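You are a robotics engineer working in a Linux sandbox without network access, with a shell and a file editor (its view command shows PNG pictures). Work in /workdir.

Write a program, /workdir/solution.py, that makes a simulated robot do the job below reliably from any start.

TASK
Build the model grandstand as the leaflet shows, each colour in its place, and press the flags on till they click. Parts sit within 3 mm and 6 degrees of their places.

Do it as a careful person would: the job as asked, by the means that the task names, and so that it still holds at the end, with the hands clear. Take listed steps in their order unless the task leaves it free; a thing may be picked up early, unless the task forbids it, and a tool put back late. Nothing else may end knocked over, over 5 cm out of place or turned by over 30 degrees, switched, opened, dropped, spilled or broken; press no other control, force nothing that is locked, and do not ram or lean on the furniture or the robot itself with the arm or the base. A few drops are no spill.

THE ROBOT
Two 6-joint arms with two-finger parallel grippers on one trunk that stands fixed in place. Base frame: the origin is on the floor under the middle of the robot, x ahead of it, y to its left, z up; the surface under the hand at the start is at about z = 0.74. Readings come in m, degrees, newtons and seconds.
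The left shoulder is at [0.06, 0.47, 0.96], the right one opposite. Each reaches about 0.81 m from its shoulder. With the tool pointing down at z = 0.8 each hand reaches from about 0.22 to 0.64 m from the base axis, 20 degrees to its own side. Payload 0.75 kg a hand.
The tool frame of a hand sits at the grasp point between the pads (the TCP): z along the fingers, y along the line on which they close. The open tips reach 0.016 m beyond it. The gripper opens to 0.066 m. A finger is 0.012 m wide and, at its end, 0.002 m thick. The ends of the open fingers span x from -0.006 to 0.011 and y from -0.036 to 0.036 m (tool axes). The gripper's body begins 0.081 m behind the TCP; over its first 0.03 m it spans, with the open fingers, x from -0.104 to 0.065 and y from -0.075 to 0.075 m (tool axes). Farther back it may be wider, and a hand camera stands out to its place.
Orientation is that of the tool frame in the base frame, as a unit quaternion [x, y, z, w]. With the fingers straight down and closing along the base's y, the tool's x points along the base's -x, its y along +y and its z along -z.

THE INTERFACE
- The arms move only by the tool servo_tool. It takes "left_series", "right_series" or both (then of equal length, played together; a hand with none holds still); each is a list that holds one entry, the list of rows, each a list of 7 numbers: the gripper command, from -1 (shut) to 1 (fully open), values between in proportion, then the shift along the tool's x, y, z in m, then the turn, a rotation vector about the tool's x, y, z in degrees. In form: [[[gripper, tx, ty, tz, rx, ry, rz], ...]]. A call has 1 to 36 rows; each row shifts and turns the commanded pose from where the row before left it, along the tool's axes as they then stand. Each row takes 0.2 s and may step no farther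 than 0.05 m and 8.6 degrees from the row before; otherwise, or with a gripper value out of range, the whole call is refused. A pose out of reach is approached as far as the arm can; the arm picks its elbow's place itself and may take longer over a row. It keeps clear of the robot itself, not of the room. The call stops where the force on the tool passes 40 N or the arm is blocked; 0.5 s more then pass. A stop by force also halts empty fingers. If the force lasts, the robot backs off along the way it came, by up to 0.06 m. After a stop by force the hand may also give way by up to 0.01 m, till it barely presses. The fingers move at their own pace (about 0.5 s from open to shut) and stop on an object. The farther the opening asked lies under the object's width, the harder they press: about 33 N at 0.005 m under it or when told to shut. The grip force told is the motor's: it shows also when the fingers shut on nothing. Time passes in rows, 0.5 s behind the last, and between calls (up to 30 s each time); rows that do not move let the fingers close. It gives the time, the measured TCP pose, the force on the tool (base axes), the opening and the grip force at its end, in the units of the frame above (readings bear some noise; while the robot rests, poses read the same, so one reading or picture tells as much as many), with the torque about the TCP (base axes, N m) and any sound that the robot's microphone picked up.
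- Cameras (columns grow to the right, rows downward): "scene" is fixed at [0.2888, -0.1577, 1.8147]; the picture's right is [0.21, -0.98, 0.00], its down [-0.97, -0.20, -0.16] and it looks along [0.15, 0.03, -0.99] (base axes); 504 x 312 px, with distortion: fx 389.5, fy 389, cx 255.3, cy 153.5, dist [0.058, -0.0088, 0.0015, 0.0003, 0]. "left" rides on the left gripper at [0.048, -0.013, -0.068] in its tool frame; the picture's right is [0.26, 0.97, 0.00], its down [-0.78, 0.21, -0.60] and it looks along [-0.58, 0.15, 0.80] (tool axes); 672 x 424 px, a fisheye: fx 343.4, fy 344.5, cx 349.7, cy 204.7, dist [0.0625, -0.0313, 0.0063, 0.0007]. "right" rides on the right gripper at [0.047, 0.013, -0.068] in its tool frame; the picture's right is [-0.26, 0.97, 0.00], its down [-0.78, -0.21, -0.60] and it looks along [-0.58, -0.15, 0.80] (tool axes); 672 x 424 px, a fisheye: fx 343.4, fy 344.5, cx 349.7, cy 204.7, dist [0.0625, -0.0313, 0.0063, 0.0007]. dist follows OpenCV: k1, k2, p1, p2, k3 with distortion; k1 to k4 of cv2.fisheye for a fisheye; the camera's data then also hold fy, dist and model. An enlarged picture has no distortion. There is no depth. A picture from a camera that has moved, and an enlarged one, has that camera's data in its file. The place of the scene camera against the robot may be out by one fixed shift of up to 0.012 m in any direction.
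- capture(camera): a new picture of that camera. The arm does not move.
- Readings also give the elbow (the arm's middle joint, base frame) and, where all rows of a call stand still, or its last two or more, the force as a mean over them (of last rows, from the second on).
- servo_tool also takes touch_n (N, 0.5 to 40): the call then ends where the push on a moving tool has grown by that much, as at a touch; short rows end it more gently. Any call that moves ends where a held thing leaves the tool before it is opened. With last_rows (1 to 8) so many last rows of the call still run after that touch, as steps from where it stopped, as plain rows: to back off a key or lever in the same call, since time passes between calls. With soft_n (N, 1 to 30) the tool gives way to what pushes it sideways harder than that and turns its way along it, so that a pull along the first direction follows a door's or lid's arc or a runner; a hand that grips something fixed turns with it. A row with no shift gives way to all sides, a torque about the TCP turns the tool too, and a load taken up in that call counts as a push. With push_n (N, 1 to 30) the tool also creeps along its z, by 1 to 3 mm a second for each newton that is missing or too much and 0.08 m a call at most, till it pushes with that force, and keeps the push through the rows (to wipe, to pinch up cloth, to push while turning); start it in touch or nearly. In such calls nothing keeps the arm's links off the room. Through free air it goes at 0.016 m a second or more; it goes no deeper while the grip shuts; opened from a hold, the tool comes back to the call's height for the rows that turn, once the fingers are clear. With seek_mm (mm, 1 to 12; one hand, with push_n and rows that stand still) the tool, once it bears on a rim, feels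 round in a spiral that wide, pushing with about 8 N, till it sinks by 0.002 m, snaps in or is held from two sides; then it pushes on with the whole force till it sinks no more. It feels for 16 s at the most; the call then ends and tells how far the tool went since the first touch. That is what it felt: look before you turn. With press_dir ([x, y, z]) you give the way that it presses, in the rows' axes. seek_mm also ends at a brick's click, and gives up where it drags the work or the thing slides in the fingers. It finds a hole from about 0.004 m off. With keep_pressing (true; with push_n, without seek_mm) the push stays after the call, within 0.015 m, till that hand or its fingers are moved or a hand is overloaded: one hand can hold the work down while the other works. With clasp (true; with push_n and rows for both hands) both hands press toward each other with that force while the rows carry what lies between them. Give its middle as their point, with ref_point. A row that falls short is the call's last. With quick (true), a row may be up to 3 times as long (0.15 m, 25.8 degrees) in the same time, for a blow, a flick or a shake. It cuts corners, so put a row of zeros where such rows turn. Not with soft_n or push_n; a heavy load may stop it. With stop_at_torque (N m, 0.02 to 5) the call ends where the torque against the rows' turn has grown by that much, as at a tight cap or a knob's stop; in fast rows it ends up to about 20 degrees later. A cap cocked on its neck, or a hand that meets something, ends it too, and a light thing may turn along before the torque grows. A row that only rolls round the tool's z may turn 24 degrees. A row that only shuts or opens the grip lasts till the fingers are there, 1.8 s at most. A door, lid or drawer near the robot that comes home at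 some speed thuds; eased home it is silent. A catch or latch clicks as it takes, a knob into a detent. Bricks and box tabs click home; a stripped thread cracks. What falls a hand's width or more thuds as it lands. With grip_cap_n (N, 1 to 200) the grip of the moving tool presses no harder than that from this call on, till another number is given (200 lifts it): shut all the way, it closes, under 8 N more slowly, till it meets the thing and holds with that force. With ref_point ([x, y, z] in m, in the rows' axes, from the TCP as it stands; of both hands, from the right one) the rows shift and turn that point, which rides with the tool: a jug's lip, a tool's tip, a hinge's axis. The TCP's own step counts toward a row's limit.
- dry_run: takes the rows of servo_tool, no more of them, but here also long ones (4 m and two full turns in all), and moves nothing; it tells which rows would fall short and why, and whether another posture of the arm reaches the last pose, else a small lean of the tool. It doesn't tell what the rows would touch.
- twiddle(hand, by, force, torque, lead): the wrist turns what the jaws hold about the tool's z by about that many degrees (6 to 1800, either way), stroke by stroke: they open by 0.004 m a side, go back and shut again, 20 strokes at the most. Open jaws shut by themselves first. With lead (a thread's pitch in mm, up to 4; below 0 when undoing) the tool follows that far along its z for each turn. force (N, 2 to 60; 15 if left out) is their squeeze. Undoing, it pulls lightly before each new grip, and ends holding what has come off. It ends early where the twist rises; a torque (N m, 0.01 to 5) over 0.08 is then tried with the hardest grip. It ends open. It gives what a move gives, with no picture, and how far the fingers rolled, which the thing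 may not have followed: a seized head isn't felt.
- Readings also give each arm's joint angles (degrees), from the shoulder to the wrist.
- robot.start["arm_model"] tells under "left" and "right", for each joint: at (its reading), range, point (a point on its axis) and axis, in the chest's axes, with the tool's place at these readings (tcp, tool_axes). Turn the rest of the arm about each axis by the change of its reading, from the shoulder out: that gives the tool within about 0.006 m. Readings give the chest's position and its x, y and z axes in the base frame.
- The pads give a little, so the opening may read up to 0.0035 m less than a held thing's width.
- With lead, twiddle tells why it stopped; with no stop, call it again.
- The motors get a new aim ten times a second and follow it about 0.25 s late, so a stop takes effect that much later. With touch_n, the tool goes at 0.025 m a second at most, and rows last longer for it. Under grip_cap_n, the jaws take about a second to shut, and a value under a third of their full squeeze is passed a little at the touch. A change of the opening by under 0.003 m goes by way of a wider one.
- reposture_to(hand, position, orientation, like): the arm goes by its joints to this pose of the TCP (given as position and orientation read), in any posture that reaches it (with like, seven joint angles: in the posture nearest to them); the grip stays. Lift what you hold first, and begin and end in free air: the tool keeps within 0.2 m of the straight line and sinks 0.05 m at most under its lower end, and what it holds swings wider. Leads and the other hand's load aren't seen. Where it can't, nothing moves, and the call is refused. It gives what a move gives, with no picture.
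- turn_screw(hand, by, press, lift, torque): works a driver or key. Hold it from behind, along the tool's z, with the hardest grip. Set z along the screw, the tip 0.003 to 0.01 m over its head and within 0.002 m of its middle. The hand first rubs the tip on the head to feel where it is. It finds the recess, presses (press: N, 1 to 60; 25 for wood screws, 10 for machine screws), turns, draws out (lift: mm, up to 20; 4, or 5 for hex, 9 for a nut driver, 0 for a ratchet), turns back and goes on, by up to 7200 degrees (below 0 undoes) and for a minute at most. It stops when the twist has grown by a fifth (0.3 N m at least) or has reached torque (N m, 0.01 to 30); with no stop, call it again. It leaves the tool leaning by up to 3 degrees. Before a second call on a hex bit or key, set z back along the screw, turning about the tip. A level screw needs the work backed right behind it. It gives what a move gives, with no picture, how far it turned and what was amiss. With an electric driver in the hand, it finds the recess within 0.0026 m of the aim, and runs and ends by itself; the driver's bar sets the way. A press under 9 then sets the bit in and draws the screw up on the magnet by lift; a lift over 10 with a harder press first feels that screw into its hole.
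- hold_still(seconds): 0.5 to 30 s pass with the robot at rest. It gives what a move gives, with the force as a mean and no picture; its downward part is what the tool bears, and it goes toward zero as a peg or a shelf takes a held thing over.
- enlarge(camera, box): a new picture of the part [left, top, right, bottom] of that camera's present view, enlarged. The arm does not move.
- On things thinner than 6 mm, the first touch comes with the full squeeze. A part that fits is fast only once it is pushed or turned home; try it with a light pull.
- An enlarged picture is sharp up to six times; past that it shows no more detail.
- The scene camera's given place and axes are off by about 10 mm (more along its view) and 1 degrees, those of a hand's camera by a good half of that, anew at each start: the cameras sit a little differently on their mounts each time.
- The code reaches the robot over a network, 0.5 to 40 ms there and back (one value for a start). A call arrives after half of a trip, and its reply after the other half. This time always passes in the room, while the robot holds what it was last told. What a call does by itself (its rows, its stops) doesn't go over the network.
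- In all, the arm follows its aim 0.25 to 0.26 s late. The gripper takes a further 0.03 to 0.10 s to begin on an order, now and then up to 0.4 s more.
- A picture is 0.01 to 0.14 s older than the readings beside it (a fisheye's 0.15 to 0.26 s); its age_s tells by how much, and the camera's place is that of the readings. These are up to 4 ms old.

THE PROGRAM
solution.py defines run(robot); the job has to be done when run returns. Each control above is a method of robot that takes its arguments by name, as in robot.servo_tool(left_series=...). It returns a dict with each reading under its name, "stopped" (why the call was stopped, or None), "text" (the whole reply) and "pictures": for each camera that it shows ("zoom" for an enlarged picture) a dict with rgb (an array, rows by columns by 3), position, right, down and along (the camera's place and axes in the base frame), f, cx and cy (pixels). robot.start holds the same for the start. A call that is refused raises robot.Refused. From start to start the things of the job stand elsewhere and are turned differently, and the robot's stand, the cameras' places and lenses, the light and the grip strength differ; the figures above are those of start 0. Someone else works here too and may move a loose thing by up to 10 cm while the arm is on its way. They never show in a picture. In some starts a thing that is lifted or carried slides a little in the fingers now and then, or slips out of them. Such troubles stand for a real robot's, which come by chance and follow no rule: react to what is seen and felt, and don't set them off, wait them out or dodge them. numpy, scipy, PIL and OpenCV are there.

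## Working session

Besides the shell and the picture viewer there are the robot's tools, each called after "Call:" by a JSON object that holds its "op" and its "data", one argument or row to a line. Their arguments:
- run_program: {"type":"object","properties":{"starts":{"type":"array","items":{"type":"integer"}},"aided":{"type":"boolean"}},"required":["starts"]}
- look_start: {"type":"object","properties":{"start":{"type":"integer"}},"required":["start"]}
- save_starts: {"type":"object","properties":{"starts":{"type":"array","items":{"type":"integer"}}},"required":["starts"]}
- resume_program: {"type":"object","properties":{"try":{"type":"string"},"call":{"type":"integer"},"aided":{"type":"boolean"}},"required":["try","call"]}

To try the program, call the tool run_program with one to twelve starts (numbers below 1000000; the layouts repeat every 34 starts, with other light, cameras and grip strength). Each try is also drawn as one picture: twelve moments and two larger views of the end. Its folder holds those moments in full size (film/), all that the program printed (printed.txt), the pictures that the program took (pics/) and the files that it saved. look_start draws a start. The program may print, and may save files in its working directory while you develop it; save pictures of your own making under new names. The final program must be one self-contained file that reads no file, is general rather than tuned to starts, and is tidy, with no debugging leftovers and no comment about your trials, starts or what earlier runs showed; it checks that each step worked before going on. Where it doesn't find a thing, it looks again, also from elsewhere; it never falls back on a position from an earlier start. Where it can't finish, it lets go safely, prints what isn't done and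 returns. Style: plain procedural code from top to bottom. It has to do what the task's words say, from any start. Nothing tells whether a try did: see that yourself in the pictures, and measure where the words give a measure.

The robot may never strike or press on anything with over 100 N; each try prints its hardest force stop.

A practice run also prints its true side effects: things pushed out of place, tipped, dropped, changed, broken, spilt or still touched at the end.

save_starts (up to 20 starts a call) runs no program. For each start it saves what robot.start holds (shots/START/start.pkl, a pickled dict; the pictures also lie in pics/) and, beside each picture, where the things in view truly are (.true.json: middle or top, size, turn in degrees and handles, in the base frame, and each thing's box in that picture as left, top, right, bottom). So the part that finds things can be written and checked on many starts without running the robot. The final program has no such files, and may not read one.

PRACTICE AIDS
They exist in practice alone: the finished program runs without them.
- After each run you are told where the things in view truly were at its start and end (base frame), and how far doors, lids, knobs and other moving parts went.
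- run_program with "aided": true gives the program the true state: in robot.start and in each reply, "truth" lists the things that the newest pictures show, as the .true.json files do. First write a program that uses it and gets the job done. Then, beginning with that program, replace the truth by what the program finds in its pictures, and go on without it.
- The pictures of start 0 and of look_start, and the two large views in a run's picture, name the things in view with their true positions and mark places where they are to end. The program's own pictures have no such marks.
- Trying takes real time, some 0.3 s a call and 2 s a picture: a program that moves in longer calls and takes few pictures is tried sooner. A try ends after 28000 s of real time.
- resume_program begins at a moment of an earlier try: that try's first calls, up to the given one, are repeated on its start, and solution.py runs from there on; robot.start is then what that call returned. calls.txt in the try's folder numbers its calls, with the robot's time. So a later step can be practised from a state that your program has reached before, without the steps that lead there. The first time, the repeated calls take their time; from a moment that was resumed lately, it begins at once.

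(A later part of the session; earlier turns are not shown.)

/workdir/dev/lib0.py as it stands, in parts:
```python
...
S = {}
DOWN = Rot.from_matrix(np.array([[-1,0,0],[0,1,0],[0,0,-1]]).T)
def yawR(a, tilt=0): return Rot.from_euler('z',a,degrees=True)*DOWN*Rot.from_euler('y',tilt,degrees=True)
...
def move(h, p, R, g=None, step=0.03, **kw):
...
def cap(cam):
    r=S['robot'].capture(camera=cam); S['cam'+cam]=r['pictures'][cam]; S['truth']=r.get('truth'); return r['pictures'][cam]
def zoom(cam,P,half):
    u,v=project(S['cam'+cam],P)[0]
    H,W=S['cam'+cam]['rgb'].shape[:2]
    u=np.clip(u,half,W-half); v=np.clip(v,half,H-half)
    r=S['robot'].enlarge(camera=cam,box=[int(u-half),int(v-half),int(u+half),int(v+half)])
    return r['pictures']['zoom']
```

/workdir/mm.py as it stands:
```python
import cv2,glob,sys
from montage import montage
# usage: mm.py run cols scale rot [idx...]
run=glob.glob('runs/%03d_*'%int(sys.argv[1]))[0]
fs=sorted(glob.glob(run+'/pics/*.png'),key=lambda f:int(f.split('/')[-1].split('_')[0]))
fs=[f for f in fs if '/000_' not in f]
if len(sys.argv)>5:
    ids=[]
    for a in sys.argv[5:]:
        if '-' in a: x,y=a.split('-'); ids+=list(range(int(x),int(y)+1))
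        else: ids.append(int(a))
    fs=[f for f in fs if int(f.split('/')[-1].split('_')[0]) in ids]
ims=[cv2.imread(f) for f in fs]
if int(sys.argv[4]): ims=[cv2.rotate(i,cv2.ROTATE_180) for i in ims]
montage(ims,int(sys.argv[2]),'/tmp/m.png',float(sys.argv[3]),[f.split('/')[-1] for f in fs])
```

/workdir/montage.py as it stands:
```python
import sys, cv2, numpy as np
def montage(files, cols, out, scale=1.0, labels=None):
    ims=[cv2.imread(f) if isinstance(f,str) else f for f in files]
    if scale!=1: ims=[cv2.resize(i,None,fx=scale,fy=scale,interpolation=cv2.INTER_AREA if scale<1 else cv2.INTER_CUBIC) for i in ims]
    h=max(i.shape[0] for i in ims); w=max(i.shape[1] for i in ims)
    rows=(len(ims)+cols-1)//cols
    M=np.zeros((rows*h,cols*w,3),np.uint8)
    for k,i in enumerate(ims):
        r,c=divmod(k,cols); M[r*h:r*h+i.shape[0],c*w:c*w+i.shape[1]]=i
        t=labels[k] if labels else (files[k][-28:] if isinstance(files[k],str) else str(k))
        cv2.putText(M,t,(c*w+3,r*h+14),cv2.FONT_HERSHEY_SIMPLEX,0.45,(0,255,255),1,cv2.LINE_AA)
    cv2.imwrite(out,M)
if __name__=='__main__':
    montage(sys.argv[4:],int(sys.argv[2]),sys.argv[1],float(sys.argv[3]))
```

View /tmp/m.png

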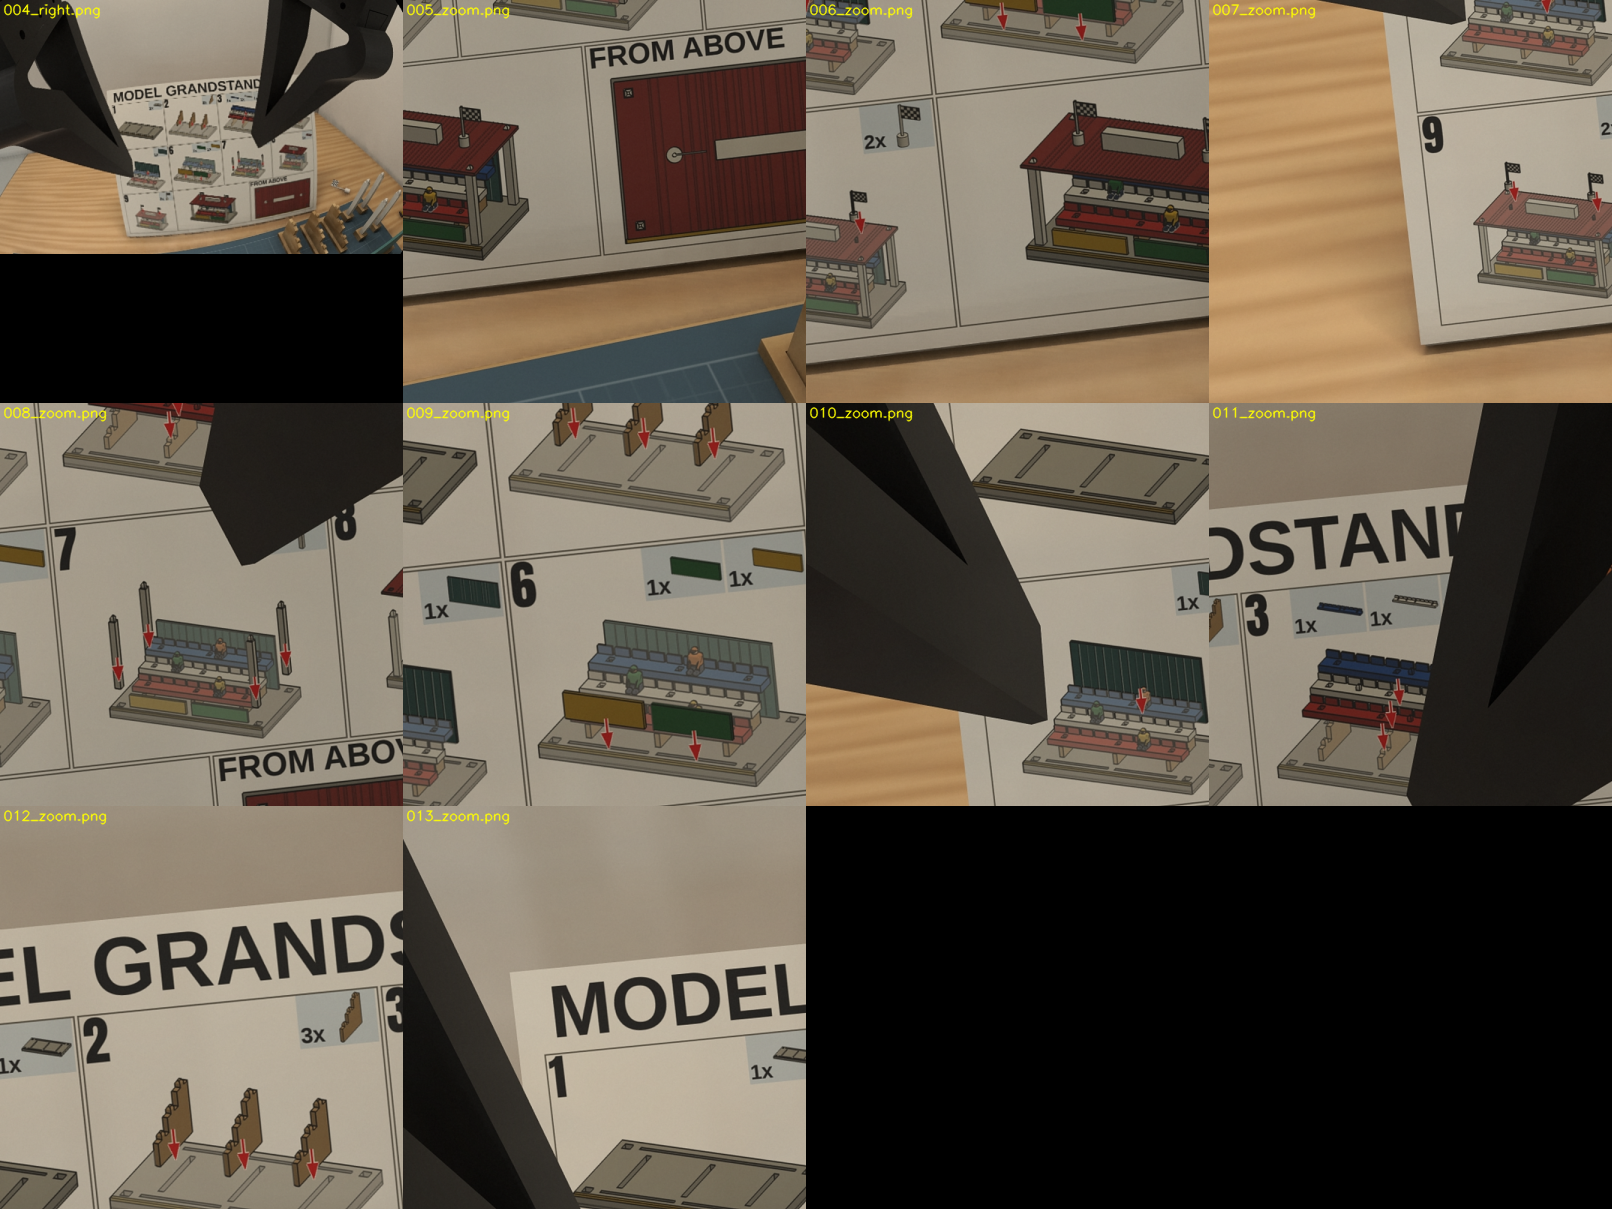

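```bash
cd /workdir; cat > dev/e1.py <<'E'
def tr():
    print([(t['name'],t['centre'],t['yaw'],t['size']) for t in S['truth'] if t['name'] not in ('roof post','stepped frame','seat row','advert board','wall panel')], len(S['truth']))
def run(robot):
    S['robot']=robot; S['r']=robot.start
    move('left',[0.30,0.205,0.90],yawR(0,10))
    cap('left'); tr()
    for P in [(0.316,0.27,0.755),(0.316,0.205,0.755),(0.316,0.14,0.755),(0.37,0.205,0.755)]:
        zoom('left',P,70)
    move('left',[0.45,0.205,0.90],yawR(0,10))
    cap('left'); tr()
    for P in [(0.478,0.205,0.76),(0.478,0.13,0.75),(0.43,0.10,0.75)]:
        zoom('left',P,70)
    move('left',[0.30,0.40,1.0],DOWN)
    move('right',[0.29,-0.015,0.95],yawR(0,0))
    move('right',[0.29,-0.015,0.82],yawR(0,0))
    cap('right'); tr()
    zoom('right',(0.282,-0.032,0.76),56)
    zoom('right',(0.288,0.001,0.76),56)
    move('right',[0.43,-0.07,0.88],yawR(0,10))
    cap('right'); tr()
    for P in [(0.40,-0.16,0.755),(0.40,-0.07,0.755),(0.40,0.02,0.755)]:
        zoom('right',P,70)
    move('right',[0.49,-0.18,0.92],yawR(-80,-10))
    cap('right'); tr()
    for P in [(0.495,-0.255,0.78),(0.465,-0.42,0.83),(0.40,-0.3,0.78)]:
        zoom('right',P,70)
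    move('right',[0.55,-0.47,1.0],yawR(-30,0))
    cap('right'); tr()
    move('right',[0.35,-0.55,0.92],yawR(0,0))
    cap('right'); tr()
E
cat dev/lib0.py dev/e1.py > solution.py
```

```text
(no output)
```

Call:
{"op": "run_program", "data": {
  "starts": [1],
  "aided": true
}}

```text
start 1: the program ran to its end; ended at 20 s after 31 calls; force stops 0; side effects: none; picture: runs/006_start1/film.png
truly, at the start (base frame, m): stepped frame middle [0.495, -0.255, 0.78], turned -90.0 degrees; stepped frame middle [0.495, -0.307, 0.78], turned -90.0 degrees; stepped frame middle [0.495, -0.359, 0.78], turned -90.0 degrees; seat row middle [0.316, 0.205, 0.755], turned -90.0 degrees; spectator figure middle [0.451, -0.591, 0.754], turned 69.0 degrees; seat row middle [0.262, 0.205, 0.755], turned -90.0 degrees; spectator figure middle [0.282, -0.032, 0.76], turned 131.0 degrees; seat row middle [0.37, 0.205, 0.755], turned -90.0 degrees; spectator figure middle [0.288, 0.001, 0.76], turned 94.0 degrees; wall panel middle [0.4, -0.365, 0.796], turned -90.0 degrees; advert board middle [0.338, -0.43, 0.762], turned -90.0 degrees; advert board middle [0.338, -0.295, 0.762], turned -90.0 degrees; roof post middle [0.465, -0.42, 0.806], turned -90.0 degrees; roof post middle [0.465, -0.472, 0.806], turned -90.0 degrees; roof post middle [0.52, -0.42, 0.806], turned -90.0 degrees; roof post middle [0.52, -0.472, 0.806], turned -90.0 degrees
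truly, at the end (base frame, m): stepped frame middle [0.495, -0.255, 0.78], turned -90.0 degrees; stepped frame middle [0.495, -0.307, 0.78], turned -90.0 degrees; stepped frame middle [0.495, -0.359, 0.78], turned -90.0 degrees; seat row middle [0.316, 0.205, 0.755], turned -90.0 degrees; spectator figure middle [0.451, -0.591, 0.754], turned 69.0 degrees; seat row middle [0.262, 0.205, 0.755], turned -90.0 degrees; spectator figure middle [0.282, -0.032, 0.76], turned 131.0 degrees; seat row middle [0.37, 0.205, 0.755], turned -90.0 degrees; spectator figure middle [0.288, 0.001, 0.76], turned 94.0 degrees; wall panel middle [0.4, -0.365, 0.796], turned -90.0 degrees; advert board middle [0.338, -0.43, 0.762], turned -90.0 degrees; advert board middle [0.338, -0.295, 0.762], turned -90.0 degrees; roof post middle [0.465, -0.42, 0.806], turned -90.0 degrees; roof post middle [0.465, -0.472, 0.806], turned -90.0 degrees; roof post middle [0.52, -0.42, 0.806], turned -90.0 degrees; roof post middle [0.52, -0.472, 0.806], turned -90.0 degrees
left err [ 0.7 -2.4 -2.9] [ 0.11  0.21 -0.01] None [6.8, -7.2, -1.4]
[('spectator figure', [0.451, -0.591, 0.754], 69.0, [0.015, 0.018, 0.028]), ('spectator figure', [0.282, -0.032, 0.76], 131.0, [0.015, 0.018, 0.028]), ('spectator figure', [0.288, 0.001, 0.76], 94.0, [0.015, 0.018, 0.028])] 16
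left err [-4.   2.2  4.8] [-0.9  -0.24  0.19] None [-9.4, 6.0, -1.5]
[('spectator figure', [0.451, -0.591, 0.754], 69.0, [0.015, 0.018, 0.028]), ('spectator figure', [0.282, -0.032, 0.76], 131.0, [0.015, 0.018, 0.028]), ('spectator figure', [0.288, 0.001, 0.76], 94.0, [0.015, 0.018, 0.028])] 16
left err [ 5.4 -2.6  0.7] [-0.34 -0.11  0.23] None [6.8, -1.7, 0.8]
right err [-0.3 -3.3 -3.8] [-0.69  0.23  0.23] None [-6.5, -11.5, -2.4]
right err [2.8 3.6 6.6] [ 0.69 -0.46 -0.23] None [1.8, 2.0, 3.8]
[('spectator figure', [0.451, -0.591, 0.754], 69.0, [0.015, 0.018, 0.028]), ('spectator figure', [0.282, -0.032, 0.76], 131.0, [0.015, 0.018, 0.028]), ('spectator figure', [0.288, 0.001, 0.76], 94.0, [0.015, 0.018, 0.028])] 16
right err [-0.1 -2.6 -6.8] [-0.72  0.1  -0.4 ] None [-13.7, -14.1, -1.7]
[('spectator figure', [0.451, -0.591, 0.754], 69.0, [0.015, 0.018, 0.028]), ('spectator figure', [0.282, -0.032, 0.76], 131.0, [0.015, 0.018, 0.028]), ('spectator figure', [0.288, 0.001, 0.76], 94.0, [0.015, 0.018, 0.028])] 16
right err [ -4.    2.7 -13.9] [-0.5   1.65  0.93] None [4.6, 3.7, -3.8]
[('spectator figure', [0.282, -0.032, 0.76], 131.0, [0.015, 0.018, 0.028]), ('spectator figure', [0.288, 0.001, 0.76], 94.0, [0.015, 0.018, 0.028]), ('grandstand roof', [0.478, 0.205, 0.759], -90.0, [0.248, 0.126, 0.026])] 16
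right err [-3.1 -2.8  8. ] [ 1.48 -1.11 -0.85] None [-13.6, 0.7, -4.4]
[('spectator figure', [0.451, -0.591, 0.754], 69.0, [0.015, 0.018, 0.028]), ('spectator figure', [0.282, -0.032, 0.76], 131.0, [0.015, 0.018, 0.028]), ('spectator figure', [0.288, 0.001, 0.76], 94.0, [0.015, 0.018, 0.028])] 16
right err [ 4.   2.4 -0.2] [0.34 0.34 0.  ] None [8.4, -3.1, 1.2]
[('spectator figure', [0.451, -0.591, 0.754], 69.0, [0.015, 0.018, 0.028]), ('spectator figure', [0.282, -0.032, 0.76], 131.0, [0.015, 0.018, 0.028]), ('spectator figure', [0.288, 0.001, 0.76], 94.0, [0.015, 0.018, 0.028])] 16
```

```bash
cd /workdir; ls runs/006_start1/pics/*.png | xargs -n1 basename | tr '\n' ' '; python3 mm.py 6 3 0.8 1 3-13
```

```text
000_left.png 000_right.png 000_scene.png 002_left.png 003_zoom.png 004_zoom.png 005_zoom.png 006_zoom.png 008_left.png 009_zoom.png 010_zoom.png 011_zoom.png 016_right.png 017_zoom.png 018_zoom.png 021_right.png 022_zoom.png 023_zoom.png 024_zoom.png 026_right.png 027_zoom.png 028_zoom.png 029_zoom.png 032_right.png 034_right.png 
```

View /tmp/m.png

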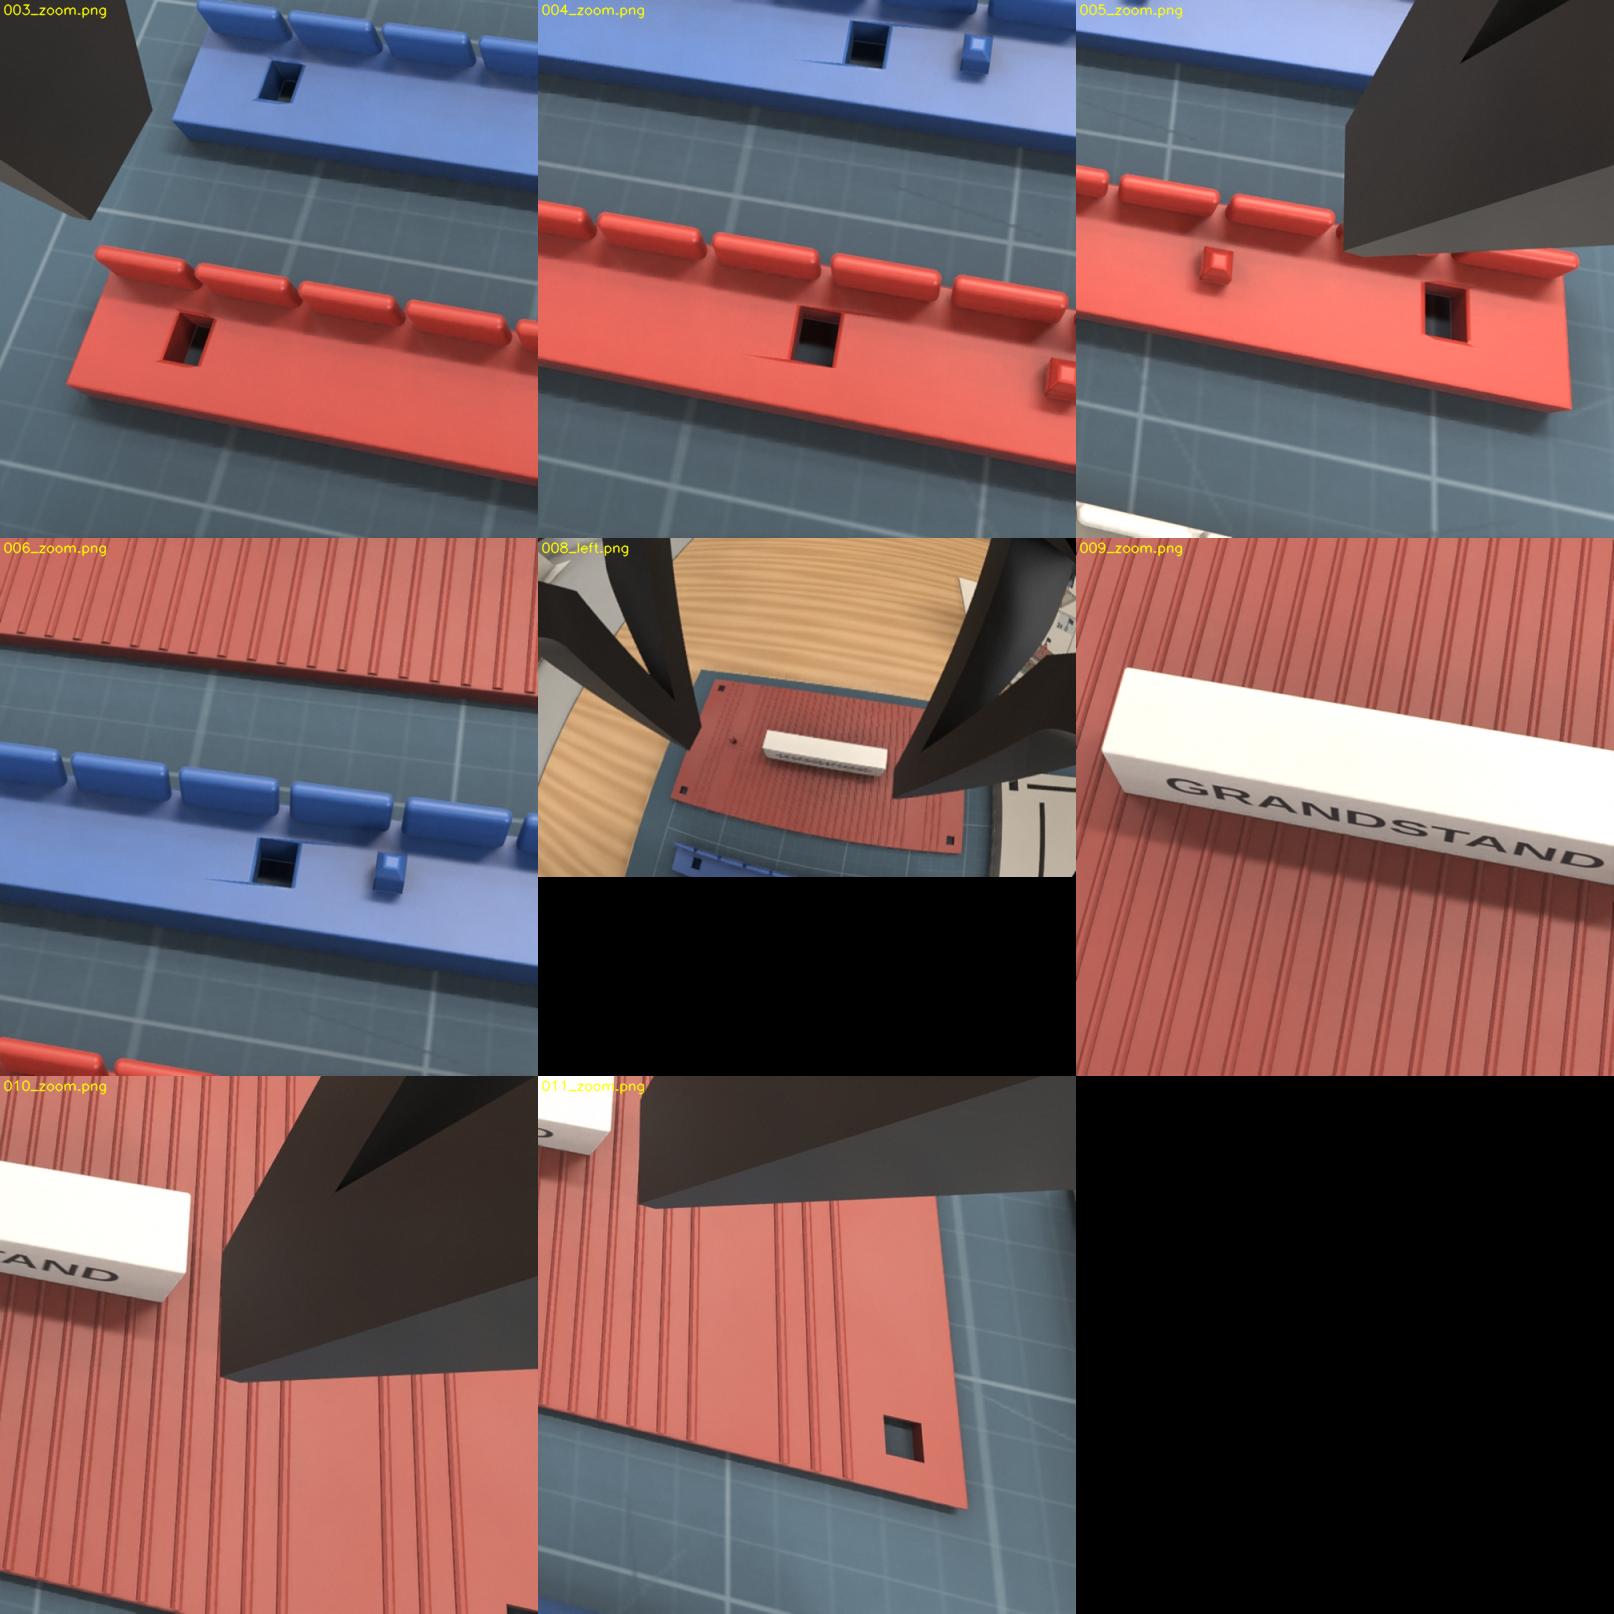

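```bash
cd /workdir; python3 mm.py 6 4 0.6 1 16-34
```

```text
(no output)
```

View /tmp/m.png

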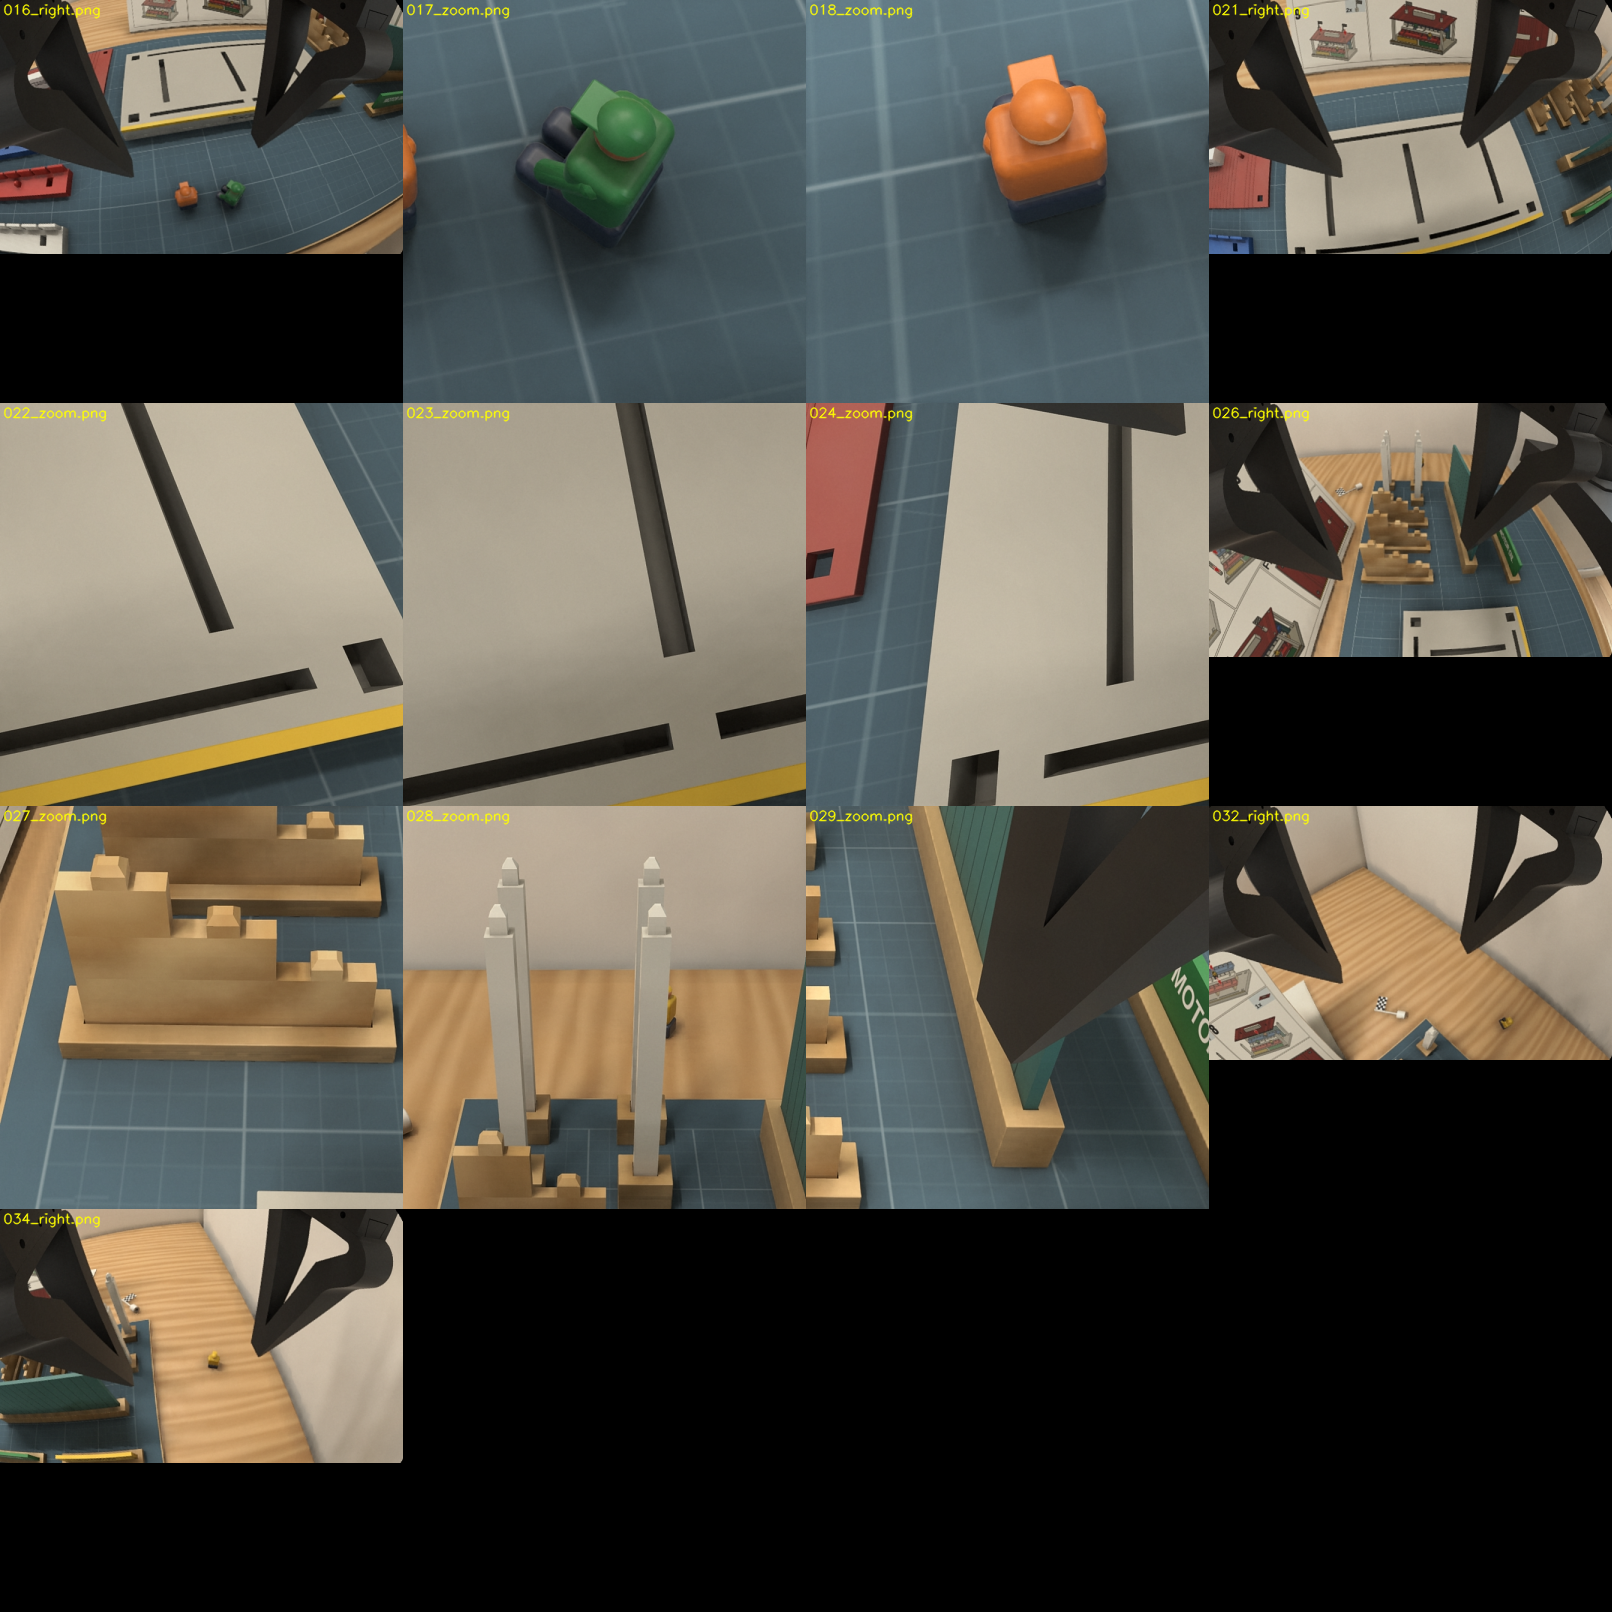

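```bash
cd /workdir; python3 - <<'E'
import json,pickle
for s in range(20):
    T={}
    for c in ['scene','left','right']:
        for t in json.load(open(f'shots/{s}/pics/000_{c}.true.json'))['things']:
            T[(t['name'],tuple(t['centre']))]=t
    for k,t in T.items():
        if t['tilt']!=0 or set(t)-{'name','centre','size','yaw','tilt','foot_top_z','box'}: print(s,{a:b for a,b in t.items() if a not in('box','size')})
E
cat > dev/e1.py <<'E'
import time
def run(robot):
    S['robot']=robot; S['r']=robot.start
    t0=time.time()
    move('left',[0.25,0.45,1.08],DOWN)
    move('right',[0.45,-0.08,1.10],yawR(0,-25))
    print('moves',time.time()-t0)
    c=cap('right')
    print('cap',time.time()-t0)
    r=robot.enlarge(camera='right',box=[230,30,480,280]); print(r['text'])
    print('zoom',time.time()-t0)
    move('right',[0.36,-0.15,1.08],yawR(0,25))
    cap('right')
    move('right',[0.40,-0.45,1.08],yawR(0,25))
    cap('right')
    r=robot.enlarge(camera='right',box=[0,0,672,424]); print(r['text'])
    move('right',[0.58,-0.45,1.05],yawR(0,25))
    cap('right')
    move('left',[0.40,0.22,1.08],yawR(0,25))
    cap('left')
    print('all',time.time()-t0, time.time())
E
cat dev/lib0.py dev/e1.py > solution.py
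```

```text
3 {'name': 'seat row', 'centre': [0.268, 0.252, 0.753], 'yaw': 89.0, 'tilt': 21, 'foot_top_z': [0.74, 0.767]}
4 {'name': 'spectator figure', 'centre': [0.254, -0.472, 0.749], 'yaw': 98.0, 'tilt': 92, 'foot_top_z': [0.739, 0.758]}
4 {'name': 'seat row', 'centre': [0.273, 0.094, 0.755], 'yaw': 84.0, 'tilt': 16, 'foot_top_z': [0.74, 0.771]}
7 {'name': 'spectator figure', 'centre': [0.265, -0.257, 0.757], 'yaw': -82.0, 'tilt': 23, 'foot_top_z': [0.74, 0.774]}
10 {'name': 'spectator figure', 'centre': [0.31, -0.48, 0.749], 'yaw': 162.0, 'tilt': 92, 'foot_top_z': [0.739, 0.758]}
11 {'name': 'spectator figure', 'centre': [0.634, -0.417, 0.747], 'yaw': 92.0, 'tilt': 90, 'foot_top_z': [0.74, 0.755]}
13 {'name': 'spectator figure', 'centre': [0.676, -0.404, 0.747], 'yaw': 116.0, 'tilt': 90, 'foot_top_z': [0.74, 0.755]}
14 {'name': 'spectator figure', 'centre': [0.665, -0.406, 0.757], 'yaw': 124.0, 'tilt': 21, 'foot_top_z': [0.74, 0.775]}
17 {'name': 'seat row', 'centre': [0.268, 0.217, 0.754], 'yaw': -93.0, 'tilt': 15, 'foot_top_z': [0.74, 0.768]}
```

Call:
{"op": "run_program", "data": {
  "starts": [0,4,11,15]
}}

```text
start 0: the program ran to its end; ended at 14 s after 13 calls; force stops 0; side effects: none; picture: runs/007_start0/film.png
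truly, at the start (base frame, m): stepped frame middle [0.595, -0.255, 0.78], turned -90.0 degrees; stepped frame middle [0.595, -0.307, 0.78], turned -90.0 degrees; stepped frame middle [0.595, -0.359, 0.78], turned -90.0 degrees; seat row middle [0.416, 0.205, 0.755], turned -90.0 degrees; spectator figure middle [0.394, -0.055, 0.76], turned 94.0 degrees; seat row middle [0.362, 0.205, 0.755], turned -90.0 degrees; spectator figure middle [0.479, -0.543, 0.754], turned 61.0 degrees; seat row middle [0.47, 0.205, 0.755], turned -90.0 degrees; spectator figure middle [0.464, -0.247, 0.76], turned -173.0 degrees; wall panel middle [0.5, -0.365, 0.796], turned -90.0 degrees; advert board middle [0.438, -0.43, 0.762], turned -90.0 degrees; advert board middle [0.438, -0.295, 0.762], turned -90.0 degrees; roof post middle [0.565, -0.42, 0.806], turned -90.0 degrees; roof post middle [0.565, -0.472, 0.806], turned -90.0 degrees; roof post middle [0.62, -0.42, 0.806], turned -90.0 degrees; roof post middle [0.62, -0.472, 0.806], turned -90.0 degrees
truly, at the end (base frame, m): stepped frame middle [0.595, -0.255, 0.78], turned -90.0 degrees; stepped frame middle [0.595, -0.307, 0.78], turned -90.0 degrees; stepped frame middle [0.595, -0.359, 0.78], turned -90.0 degrees; seat row middle [0.416, 0.205, 0.755], turned -90.0 degrees; spectator figure middle [0.394, -0.055, 0.76], turned 94.0 degrees; seat row middle [0.362, 0.205, 0.755], turned -90.0 degrees; spectator figure middle [0.479, -0.543, 0.754], turned 61.0 degrees; seat row middle [0.47, 0.205, 0.755], turned -90.0 degrees; spectator figure middle [0.464, -0.247, 0.76], turned -173.0 degrees; wall panel middle [0.5, -0.365, 0.796], turned -90.0 degrees; advert board middle [0.438, -0.43, 0.762], turned -90.0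 degrees; advert board middle [0.438, -0.295, 0.762], turned -90.0 degrees; roof post middle [0.565, -0.42, 0.806], turned -90.0 degrees; roof post middle [0.565, -0.472, 0.806], turned -90.0 degrees; roof post middle [0.62, -0.42, 0.806], turned -90.0 degrees; roof post middle [0.62, -0.472, 0.806], turned -90.0 degrees
left err [ 0.5  1.7 -2.5] [-0.69 -0.34  0.11] None [6.0, -0.5, 3.9]
right err [-2.3  0.4  0.7] [-0.32  0.04  0.4 ] None [-10.3, -14.7, -9.5]
moves 4.648431301116943
cap 9.007293701171875
2.39 times; it has an f, cx and cy of its own
zoom 10.568445205688477
right err [  6.7   3.7 -10.1] [-0.27 -0.04 -0.17] None [15.8, 14.3, 7.0]
right err [-3.6 -1.9  0.8] [ 0.98  0.43 -0.34] None [5.6, 0.1, -0.3]
0.46 times; it has an f, cx and cy of its own
right err [-116.3   -2.1   23.7] [ 0.78 -0.76 -0.17] None [-15.8, -0.4, -8.7]
left err [0.8 0.7 0. ] [0.25 0.18 0.06] None [-12.3, 7.4, -6.5]
all 26.41678810119629 1798052538.7578964

start 4: the program ran to its end; ended at 16 s after 13 calls; force stops 0; side effects: none; picture: runs/007_start4/film.png
truly, at the start (base frame, m): stepped frame middle [0.545, -0.305, 0.78], turned -90.0 degrees; stepped frame middle [0.545, -0.357, 0.78], turned -90.0 degrees; stepped frame middle [0.545, -0.409, 0.78], turned -90.0 degrees; seat row middle [0.365, 0.215, 0.755], turned -83.0 degrees; spectator figure middle [0.254, -0.472, 0.749], turned 98.0 degrees; seat row middle [0.273, 0.094, 0.755], turned 84.0 degrees; seat row middle [0.424, 0.121, 0.755], turned 88.0 degrees; spectator figure middle [0.302, -0.079, 0.76], turned 43.0 degrees; wall panel middle [0.45, -0.415, 0.796], turned -90.0 degrees; advert board middle [0.388, -0.48, 0.762], turned -90.0 degrees; advert board middle [0.388, -0.345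, 0.762], turned -90.0 degrees; roof post middle [0.515, -0.47, 0.806], turned -90.0 degrees; roof post middle [0.515, -0.522, 0.806], turned -90.0 degrees; roof post middle [0.57, -0.47, 0.806], turned -90.0 degrees; roof post middle [0.57, -0.522, 0.806], turned -90.0 degrees; grandstand roof middle [0.528, 0.155, 0.759], turned -90.0 degrees
truly, at the end (base frame, m): stepped frame middle [0.545, -0.305, 0.78], turned -90.0 degrees; stepped frame middle [0.545, -0.357, 0.78], turned -90.0 degrees; stepped frame middle [0.545, -0.409, 0.78], turned -90.0 degrees; seat row middle [0.365, 0.215, 0.755], turned -83.0 degrees; spectator figure middle [0.254, -0.472, 0.749], turned 98.0 degrees; seat row middle [0.273, 0.094, 0.755], turned 84.0 degrees; spectator figure middle [0.474, -0.625, 0.754], turned 170.0 degrees; seat row middle [0.424, 0.121, 0.755], turned 88.0 degrees; spectator figure middle [0.302, -0.079, 0.76], turned 43.0 degrees; wall panel middle [0.45, -0.415, 0.796], turned -90.0 degrees; advert board middle [0.388, -0.48, 0.762], turned -90.0 degrees; advert board middle [0.388, -0.345, 0.762], turned -90.0 degrees; roof post middle [0.515, -0.47, 0.806], turned -90.0 degrees; roof post middle [0.515, -0.522, 0.806], turned -90.0 degrees; roof post middle [0.57, -0.47, 0.806], turned -90.0 degrees; roof post middle [0.57, -0.522, 0.806], turned -90.0 degrees
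left err [ 0.9  1.1 -1.5] [-0.8  -0.46  0.11] None [5.1, -0.4, 2.5]
right err [ 0.7 -0.4 -1.4] [-0.42  0.4  -0.21] None [-6.2, -8.9, -5.1]
moves 6.42958664894104
cap 10.55943250656128
2.39 times; it has an f, cx and cy of its own
zoom 11.96176028251648
right err [ 4.1  3.8 -9.4] [-0.76 -0.04  0.29] None [12.9, 12.5, 3.7]
right err [-1.2 -1.8 -3.3] [ 1.23  0.43 -0.27] None [7.4, -0.4, 0.1]
0.46 times; it has an f, cx and cy of its own
right err [-114.3   -0.3   21.8] [ 0.95 -0.63  0.03] None [-13.4, -0.6, -6.6]
left err [-1.   1.5 -2.2] [ 0.58  0.29 -0.01] None [-12.2, 7.2, -7.1]
all 27.690296411514282 1798052537.1810675

start 11: the program ran to its end; ended at 15 s after 13 calls; force stops 0; side effects: none; picture: runs/007_start11/film.png
truly, at the start (base frame, m): stepped frame middle [0.545, -0.255, 0.78], turned -90.0 degrees; stepped frame middle [0.545, -0.307, 0.78], turned -90.0 degrees; stepped frame middle [0.545, -0.359, 0.78], turned -90.0 degrees; seat row middle [0.354, 0.274, 0.755], turned -89.0 degrees; spectator figure middle [0.634, -0.417, 0.747], turned 92.0 degrees; seat row middle [0.312, 0.205, 0.755], turned -90.0 degrees; spectator figure middle [0.345, -0.493, 0.76], turned -102.0 degrees; seat row middle [0.42, 0.205, 0.755], turned -90.0 degrees; spectator figure middle [0.287, 0.011, 0.76], turned 18.0 degrees; wall panel middle [0.45, -0.365, 0.796], turned -90.0 degrees; advert board middle [0.388, -0.43, 0.762], turned -90.0 degrees; advert board middle [0.388, -0.295, 0.762], turned -90.0 degrees; roof post middle [0.515, -0.42, 0.806], turned -90.0 degrees; roof post middle [0.515, -0.472, 0.806], turned -90.0 degrees; roof post middle [0.57, -0.42, 0.806], turned -90.0 degrees; roof post middle [0.57, -0.472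, 0.806], turned -90.0 degrees
truly, at the end (base frame, m): stepped frame middle [0.545, -0.255, 0.78], turned -90.0 degrees; stepped frame middle [0.545, -0.307, 0.78], turned -90.0 degrees; stepped frame middle [0.545, -0.359, 0.78], turned -90.0 degrees; seat row middle [0.354, 0.274, 0.755], turned -89.0 degrees; spectator figure middle [0.634, -0.417, 0.747], turned 92.0 degrees; seat row middle [0.312, 0.205, 0.755], turned -90.0 degrees; spectator figure middle [0.345, -0.493, 0.76], turned -102.0 degrees; seat row middle [0.42, 0.205, 0.755], turned -90.0 degrees; spectator figure middle [0.287, 0.011, 0.76], turned 18.0 degrees; wall panel middle [0.45, -0.365, 0.796], turned -90.0 degrees; advert board middle [0.388, -0.43, 0.762], turned -90.0 degrees; advert board middle [0.388, -0.295, 0.762], turned -90.0 degrees; roof post middle [0.515, -0.42, 0.806], turned -90.0 degrees; roof post middle [0.515, -0.472, 0.806], turned -90.0 degrees; roof post middle [0.57, -0.42, 0.806], turned -90.0 degrees; roof post middle [0.57, -0.472, 0.806], turned -90.0 degrees
left err [ 1.2  1.3 -1.8] [-0.92  0.23  0.11] None [4.8, -1.5, 1.4]
right err [-1.1 -0.2 -1.6] [-0.5   0.18  0.12] None [-9.9, -13.5, -8.3]
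moves 5.402409315109253
cap 9.772743225097656
2.39 times; it has an f, cx and cy of its own
zoom 10.908419132232666
right err [ 5.6  3.8 -8.6] [-0.3  -0.18 -0.29] None [16.4, 13.0, 6.0]
right err [-1.4 -2.6  1. ] [ 1.03  0.77 -0.11] None [-0.1, -0.1, -2.6]
0.46 times; it has an f, cx and cy of its own
right err [-120.7   -2.3   24.7] [ 1.08 -0.4   0.11] None [-15.5, -0.5, -6.7]
left err [-1.  -0.3  0.7] [ 0.31 -0.18 -0.19] None [-14.1, 7.8, -6.1]
all 27.24311351776123 1798052539.4085097

start 15: the program ran to its end; ended at 16 s after 13 calls; force stops 0; side effects: none; picture: runs/007_start15/film.png
truly, at the start (base frame, m): stepped frame middle [0.545, -0.205, 0.78], turned -90.0 degrees; stepped frame middle [0.545, -0.257, 0.78], turned -90.0 degrees; stepped frame middle [0.545, -0.309, 0.78], turned -90.0 degrees; seat row middle [0.366, 0.255, 0.755], turned -90.0 degrees; spectator figure middle [0.287, -0.512, 0.754], turned -164.0 degrees; seat row middle [0.293, 0.085, 0.755], turned -90.0 degrees; spectator figure middle [0.256, -0.087, 0.754], turned 51.0 degrees; seat row middle [0.438, 0.237, 0.755], turned 89.0 degrees; wall panel middle [0.45, -0.315, 0.796], turned -90.0 degrees; advert board middle [0.388, -0.38, 0.762], turned -90.0 degrees; advert board middle [0.388, -0.245, 0.762], turned -90.0 degrees; roof post middle [0.515, -0.37, 0.806], turned -90.0 degrees; roof post middle [0.515, -0.422, 0.806], turned -90.0 degrees; roof post middle [0.57, -0.37, 0.806], turned -90.0 degrees; roof post middle [0.57, -0.422, 0.806], turned -90.0 degrees; grandstand roof middle [0.603, 0.283, 0.759], turned -172.0 degrees
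truly, at the end (base frame, m): stepped frame middle [0.545, -0.205, 0.78], turned -90.0 degrees; stepped frame middle [0.545, -0.257, 0.78], turned -90.0 degrees; stepped frame middle [0.545, -0.309, 0.78], turned -90.0 degrees; seat row middle [0.366, 0.255, 0.755], turned -90.0 degrees; spectator figure middle [0.287, -0.512, 0.754], turned -164.0 degrees; seat row middle [0.293, 0.085, 0.755], turned -90.0 degrees; spectator figure middle [0.256, -0.087, 0.754], turned 51.0 degrees; seat row middle [0.438, 0.237, 0.755], turned 89.0 degrees; spectator figure middle [0.482, -0.347, 0.76], turned 79.0 degrees; wall panel middle [0.45, -0.315, 0.796], turned -90.0 degrees; advert board middle [0.388, -0.38, 0.762], turned -90.0 degrees; advert board middle [0.388, -0.245, 0.762], turned -90.0 degrees; roof post middle [0.515, -0.37, 0.806], turned -90.0 degrees; roof post middle [0.515, -0.422, 0.806], turned -90.0 degrees; roof post middle [0.57, -0.37, 0.806], turned -90.0 degrees; roof post middle [0.57, -0.422, 0.806], turned -90.0 degrees
left err [-0.6  0.2 -0.9] [-0.8  -0.23 -0.11] None [6.0, -1.4, 2.9]
right err [ 0.3 -1.  -1.9] [-0.39  0.04  0.15] None [-8.2, -11.5, -6.4]
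moves 6.22726845741272
cap 8.123299837112427
2.39 times; it has an f, cx and cy of its own
zoom 9.664264678955078
right err [ 3.3  3.2 -9.3] [-0.45  0.07  0.1 ] None [14.2, 12.5, 5.1]
right err [-2.2 -3.5  2. ] [ 1.01  0.41 -0.22] None [11.1, 0.3, 2.7]
0.46 times; it has an f, cx and cy of its own
right err [-115.1   -1.6   22.6] [ 0.78 -0.51 -0.17] None [-13.8, -0.1, -5.9]
left err [0.7 3.9 0.1] [ 0.14 -0.18  0.09] None [-11.7, 7.5, -5.5]
all 25.949240684509277 1798052535.55047
```

```bash
cd /workdir; tail -n 12 runs/007*/printed.txt; tail -qn 1 runs/00[89]*/printed.txt runs/010*/printed.txt; ls runs/007*/pics/*.png
```

```text
==> runs/007_start0/printed.txt <==
left err [ 0.5  1.7 -2.5] [-0.69 -0.34  0.11] None [6.0, -0.5, 3.9]
right err [-2.3  0.4  0.7] [-0.32  0.04  0.4 ] None [-10.3, -14.7, -9.5]
moves 4.648431301116943
cap 9.007293701171875
2.39 times; it has an f, cx and cy of its own
zoom 10.568445205688477
right err [  6.7   3.7 -10.1] [-0.27 -0.04 -0.17] None [15.8, 14.3, 7.0]
right err [-3.6 -1.9  0.8] [ 0.98  0.43 -0.34] None [5.6, 0.1, -0.3]
0.46 times; it has an f, cx and cy of its own
right err [-116.3   -2.1   23.7] [ 0.78 -0.76 -0.17] None [-15.8, -0.4, -8.7]
left err [0.8 0.7 0. ] [0.25 0.18 0.06] None [-12.3, 7.4, -6.5]
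all 26.41678810119629 1798052538.7578964

==> runs/007_start11/printed.txt <==
left err [ 1.2  1.3 -1.8] [-0.92  0.23  0.11] None [4.8, -1.5, 1.4]
right err [-1.1 -0.2 -1.6] [-0.5   0.18  0.12] None [-9.9, -13.5, -8.3]
moves 5.402409315109253
cap 9.772743225097656
2.39 times; it has an f, cx and cy of its own
zoom 10.908419132232666
right err [ 5.6  3.8 -8.6] [-0.3  -0.18 -0.29] None [16.4, 13.0, 6.0]
right err [-1.4 -2.6  1. ] [ 1.03  0.77 -0.11] None [-0.1, -0.1, -2.6]
0.46 times; it has an f, cx and cy of its own
right err [-120.7   -2.3   24.7] [ 1.08 -0.4   0.11] None [-15.5, -0.5, -6.7]
left err [-1.  -0.3  0.7] [ 0.31 -0.18 -0.19] None [-14.1, 7.8, -6.1]
all 27.24311351776123 1798052539.4085097

==> runs/007_start15/printed.txt <==
left err [-0.6  0.2 -0.9] [-0.8  -0.23 -0.11] None [6.0, -1.4, 2.9]
right err [ 0.3 -1.  -1.9] [-0.39  0.04  0.15] None [-8.2, -11.5, -6.4]
moves 6.22726845741272
cap 8.123299837112427
2.39 times; it has an f, cx and cy of its own
zoom 9.664264678955078
right err [ 3.3  3.2 -9.3] [-0.45  0.07  0.1 ] None [14.2, 12.5, 5.1]
right err [-2.2 -3.5  2. ] [ 1.01  0.41 -0.22] None [11.1, 0.3, 2.7]
0.46 times; it has an f, cx and cy of its own
right err [-115.1   -1.6   22.6] [ 0.78 -0.51 -0.17] None [-13.8, -0.1, -5.9]
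left err [0.7 3.9 0.1] [ 0.14 -0.18  0.09] None [-11.7, 7.5, -5.5]
all 25.949240684509277 1798052535.55047

==> runs/007_start4/printed.txt <==
left err [ 0.9  1.1 -1.5] [-0.8  -0.46  0.11] None [5.1, -0.4, 2.5]
right err [ 0.7 -0.4 -1.4] [-0.42  0.4  -0.21] None [-6.2, -8.9, -5.1]
moves 6.42958664894104
cap 10.55943250656128
2.39 times; it has an f, cx and cy of its own
zoom 11.96176028251648
right err [ 4.1  3.8 -9.4] [-0.76 -0.04  0.29] None [12.9, 12.5, 3.7]
right err [-1.2 -1.8 -3.3] [ 1.23  0.43 -0.27] None [7.4, -0.4, 0.1]
0.46 times; it has an f, cx and cy of its own
right err [-114.3   -0.3   21.8] [ 0.95 -0.63  0.03] None [-13.4, -0.6, -6.6]
left err [-1.   1.5 -2.2] [ 0.58  0.29 -0.01] None [-12.2, 7.2, -7.1]
all 27.690296411514282 1798052537.1810675
runs/007_start0/pics/000_left.png
runs/007_start0/pics/000_right.png
runs/007_start0/pics/000_scene.png
runs/007_start0/pics/004_right.png
runs/007_start0/pics/005_zoom.png
runs/007_start0/pics/007_right.png
runs/007_start0/pics/009_right.png
runs/007_start0/pics/010_zoom.png
runs/007_start0/pics/013_right.png
runs/007_start0/pics/015_left.png
runs/007_start11/pics/000_left.png
runs/007_start11/pics/000_right.png
runs/007_start11/pics/000_scene.png
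runs/007_start11/pics/004_right.png
runs/007_start11/pics/005_zoom.png
runs/007_start11/pics/007_right.png
runs/007_start11/pics/009_right.png
runs/007_start11/pics/010_zoom.png
runs/007_start11/pics/013_right.png
runs/007_start11/pics/015_left.png
runs/007_start15/pics/000_left.png
runs/007_start15/pics/000_right.png
runs/007_start15/pics/000_scene.png
runs/007_start15/pics/004_right.png
runs/007_start15/pics/005_zoom.png
runs/007_start15/pics/007_right.png
runs/007_start15/pics/009_right.png
runs/007_start15/pics/011_zoom.png
runs/007_start15/pics/013_right.png
runs/007_start15/pics/015_left.png
runs/007_start4/pics/000_left.png
runs/007_start4/pics/000_right.png
runs/007_start4/pics/000_scene.png
runs/007_start4/pics/004_right.png
runs/007_start4/pics/005_zoom.png
runs/007_start4/pics/007_right.png
runs/007_start4/pics/009_right.png
runs/007_start4/pics/010_zoom.png
runs/007_start4/pics/013_right.png
runs/007_start4/pics/015_left.pngtail: cannot open 'runs/00[89]*/printed.txt' for reading: No such file or directory
tail: cannot open 'runs/010*/printed.txt' for reading: No such file or directory
```

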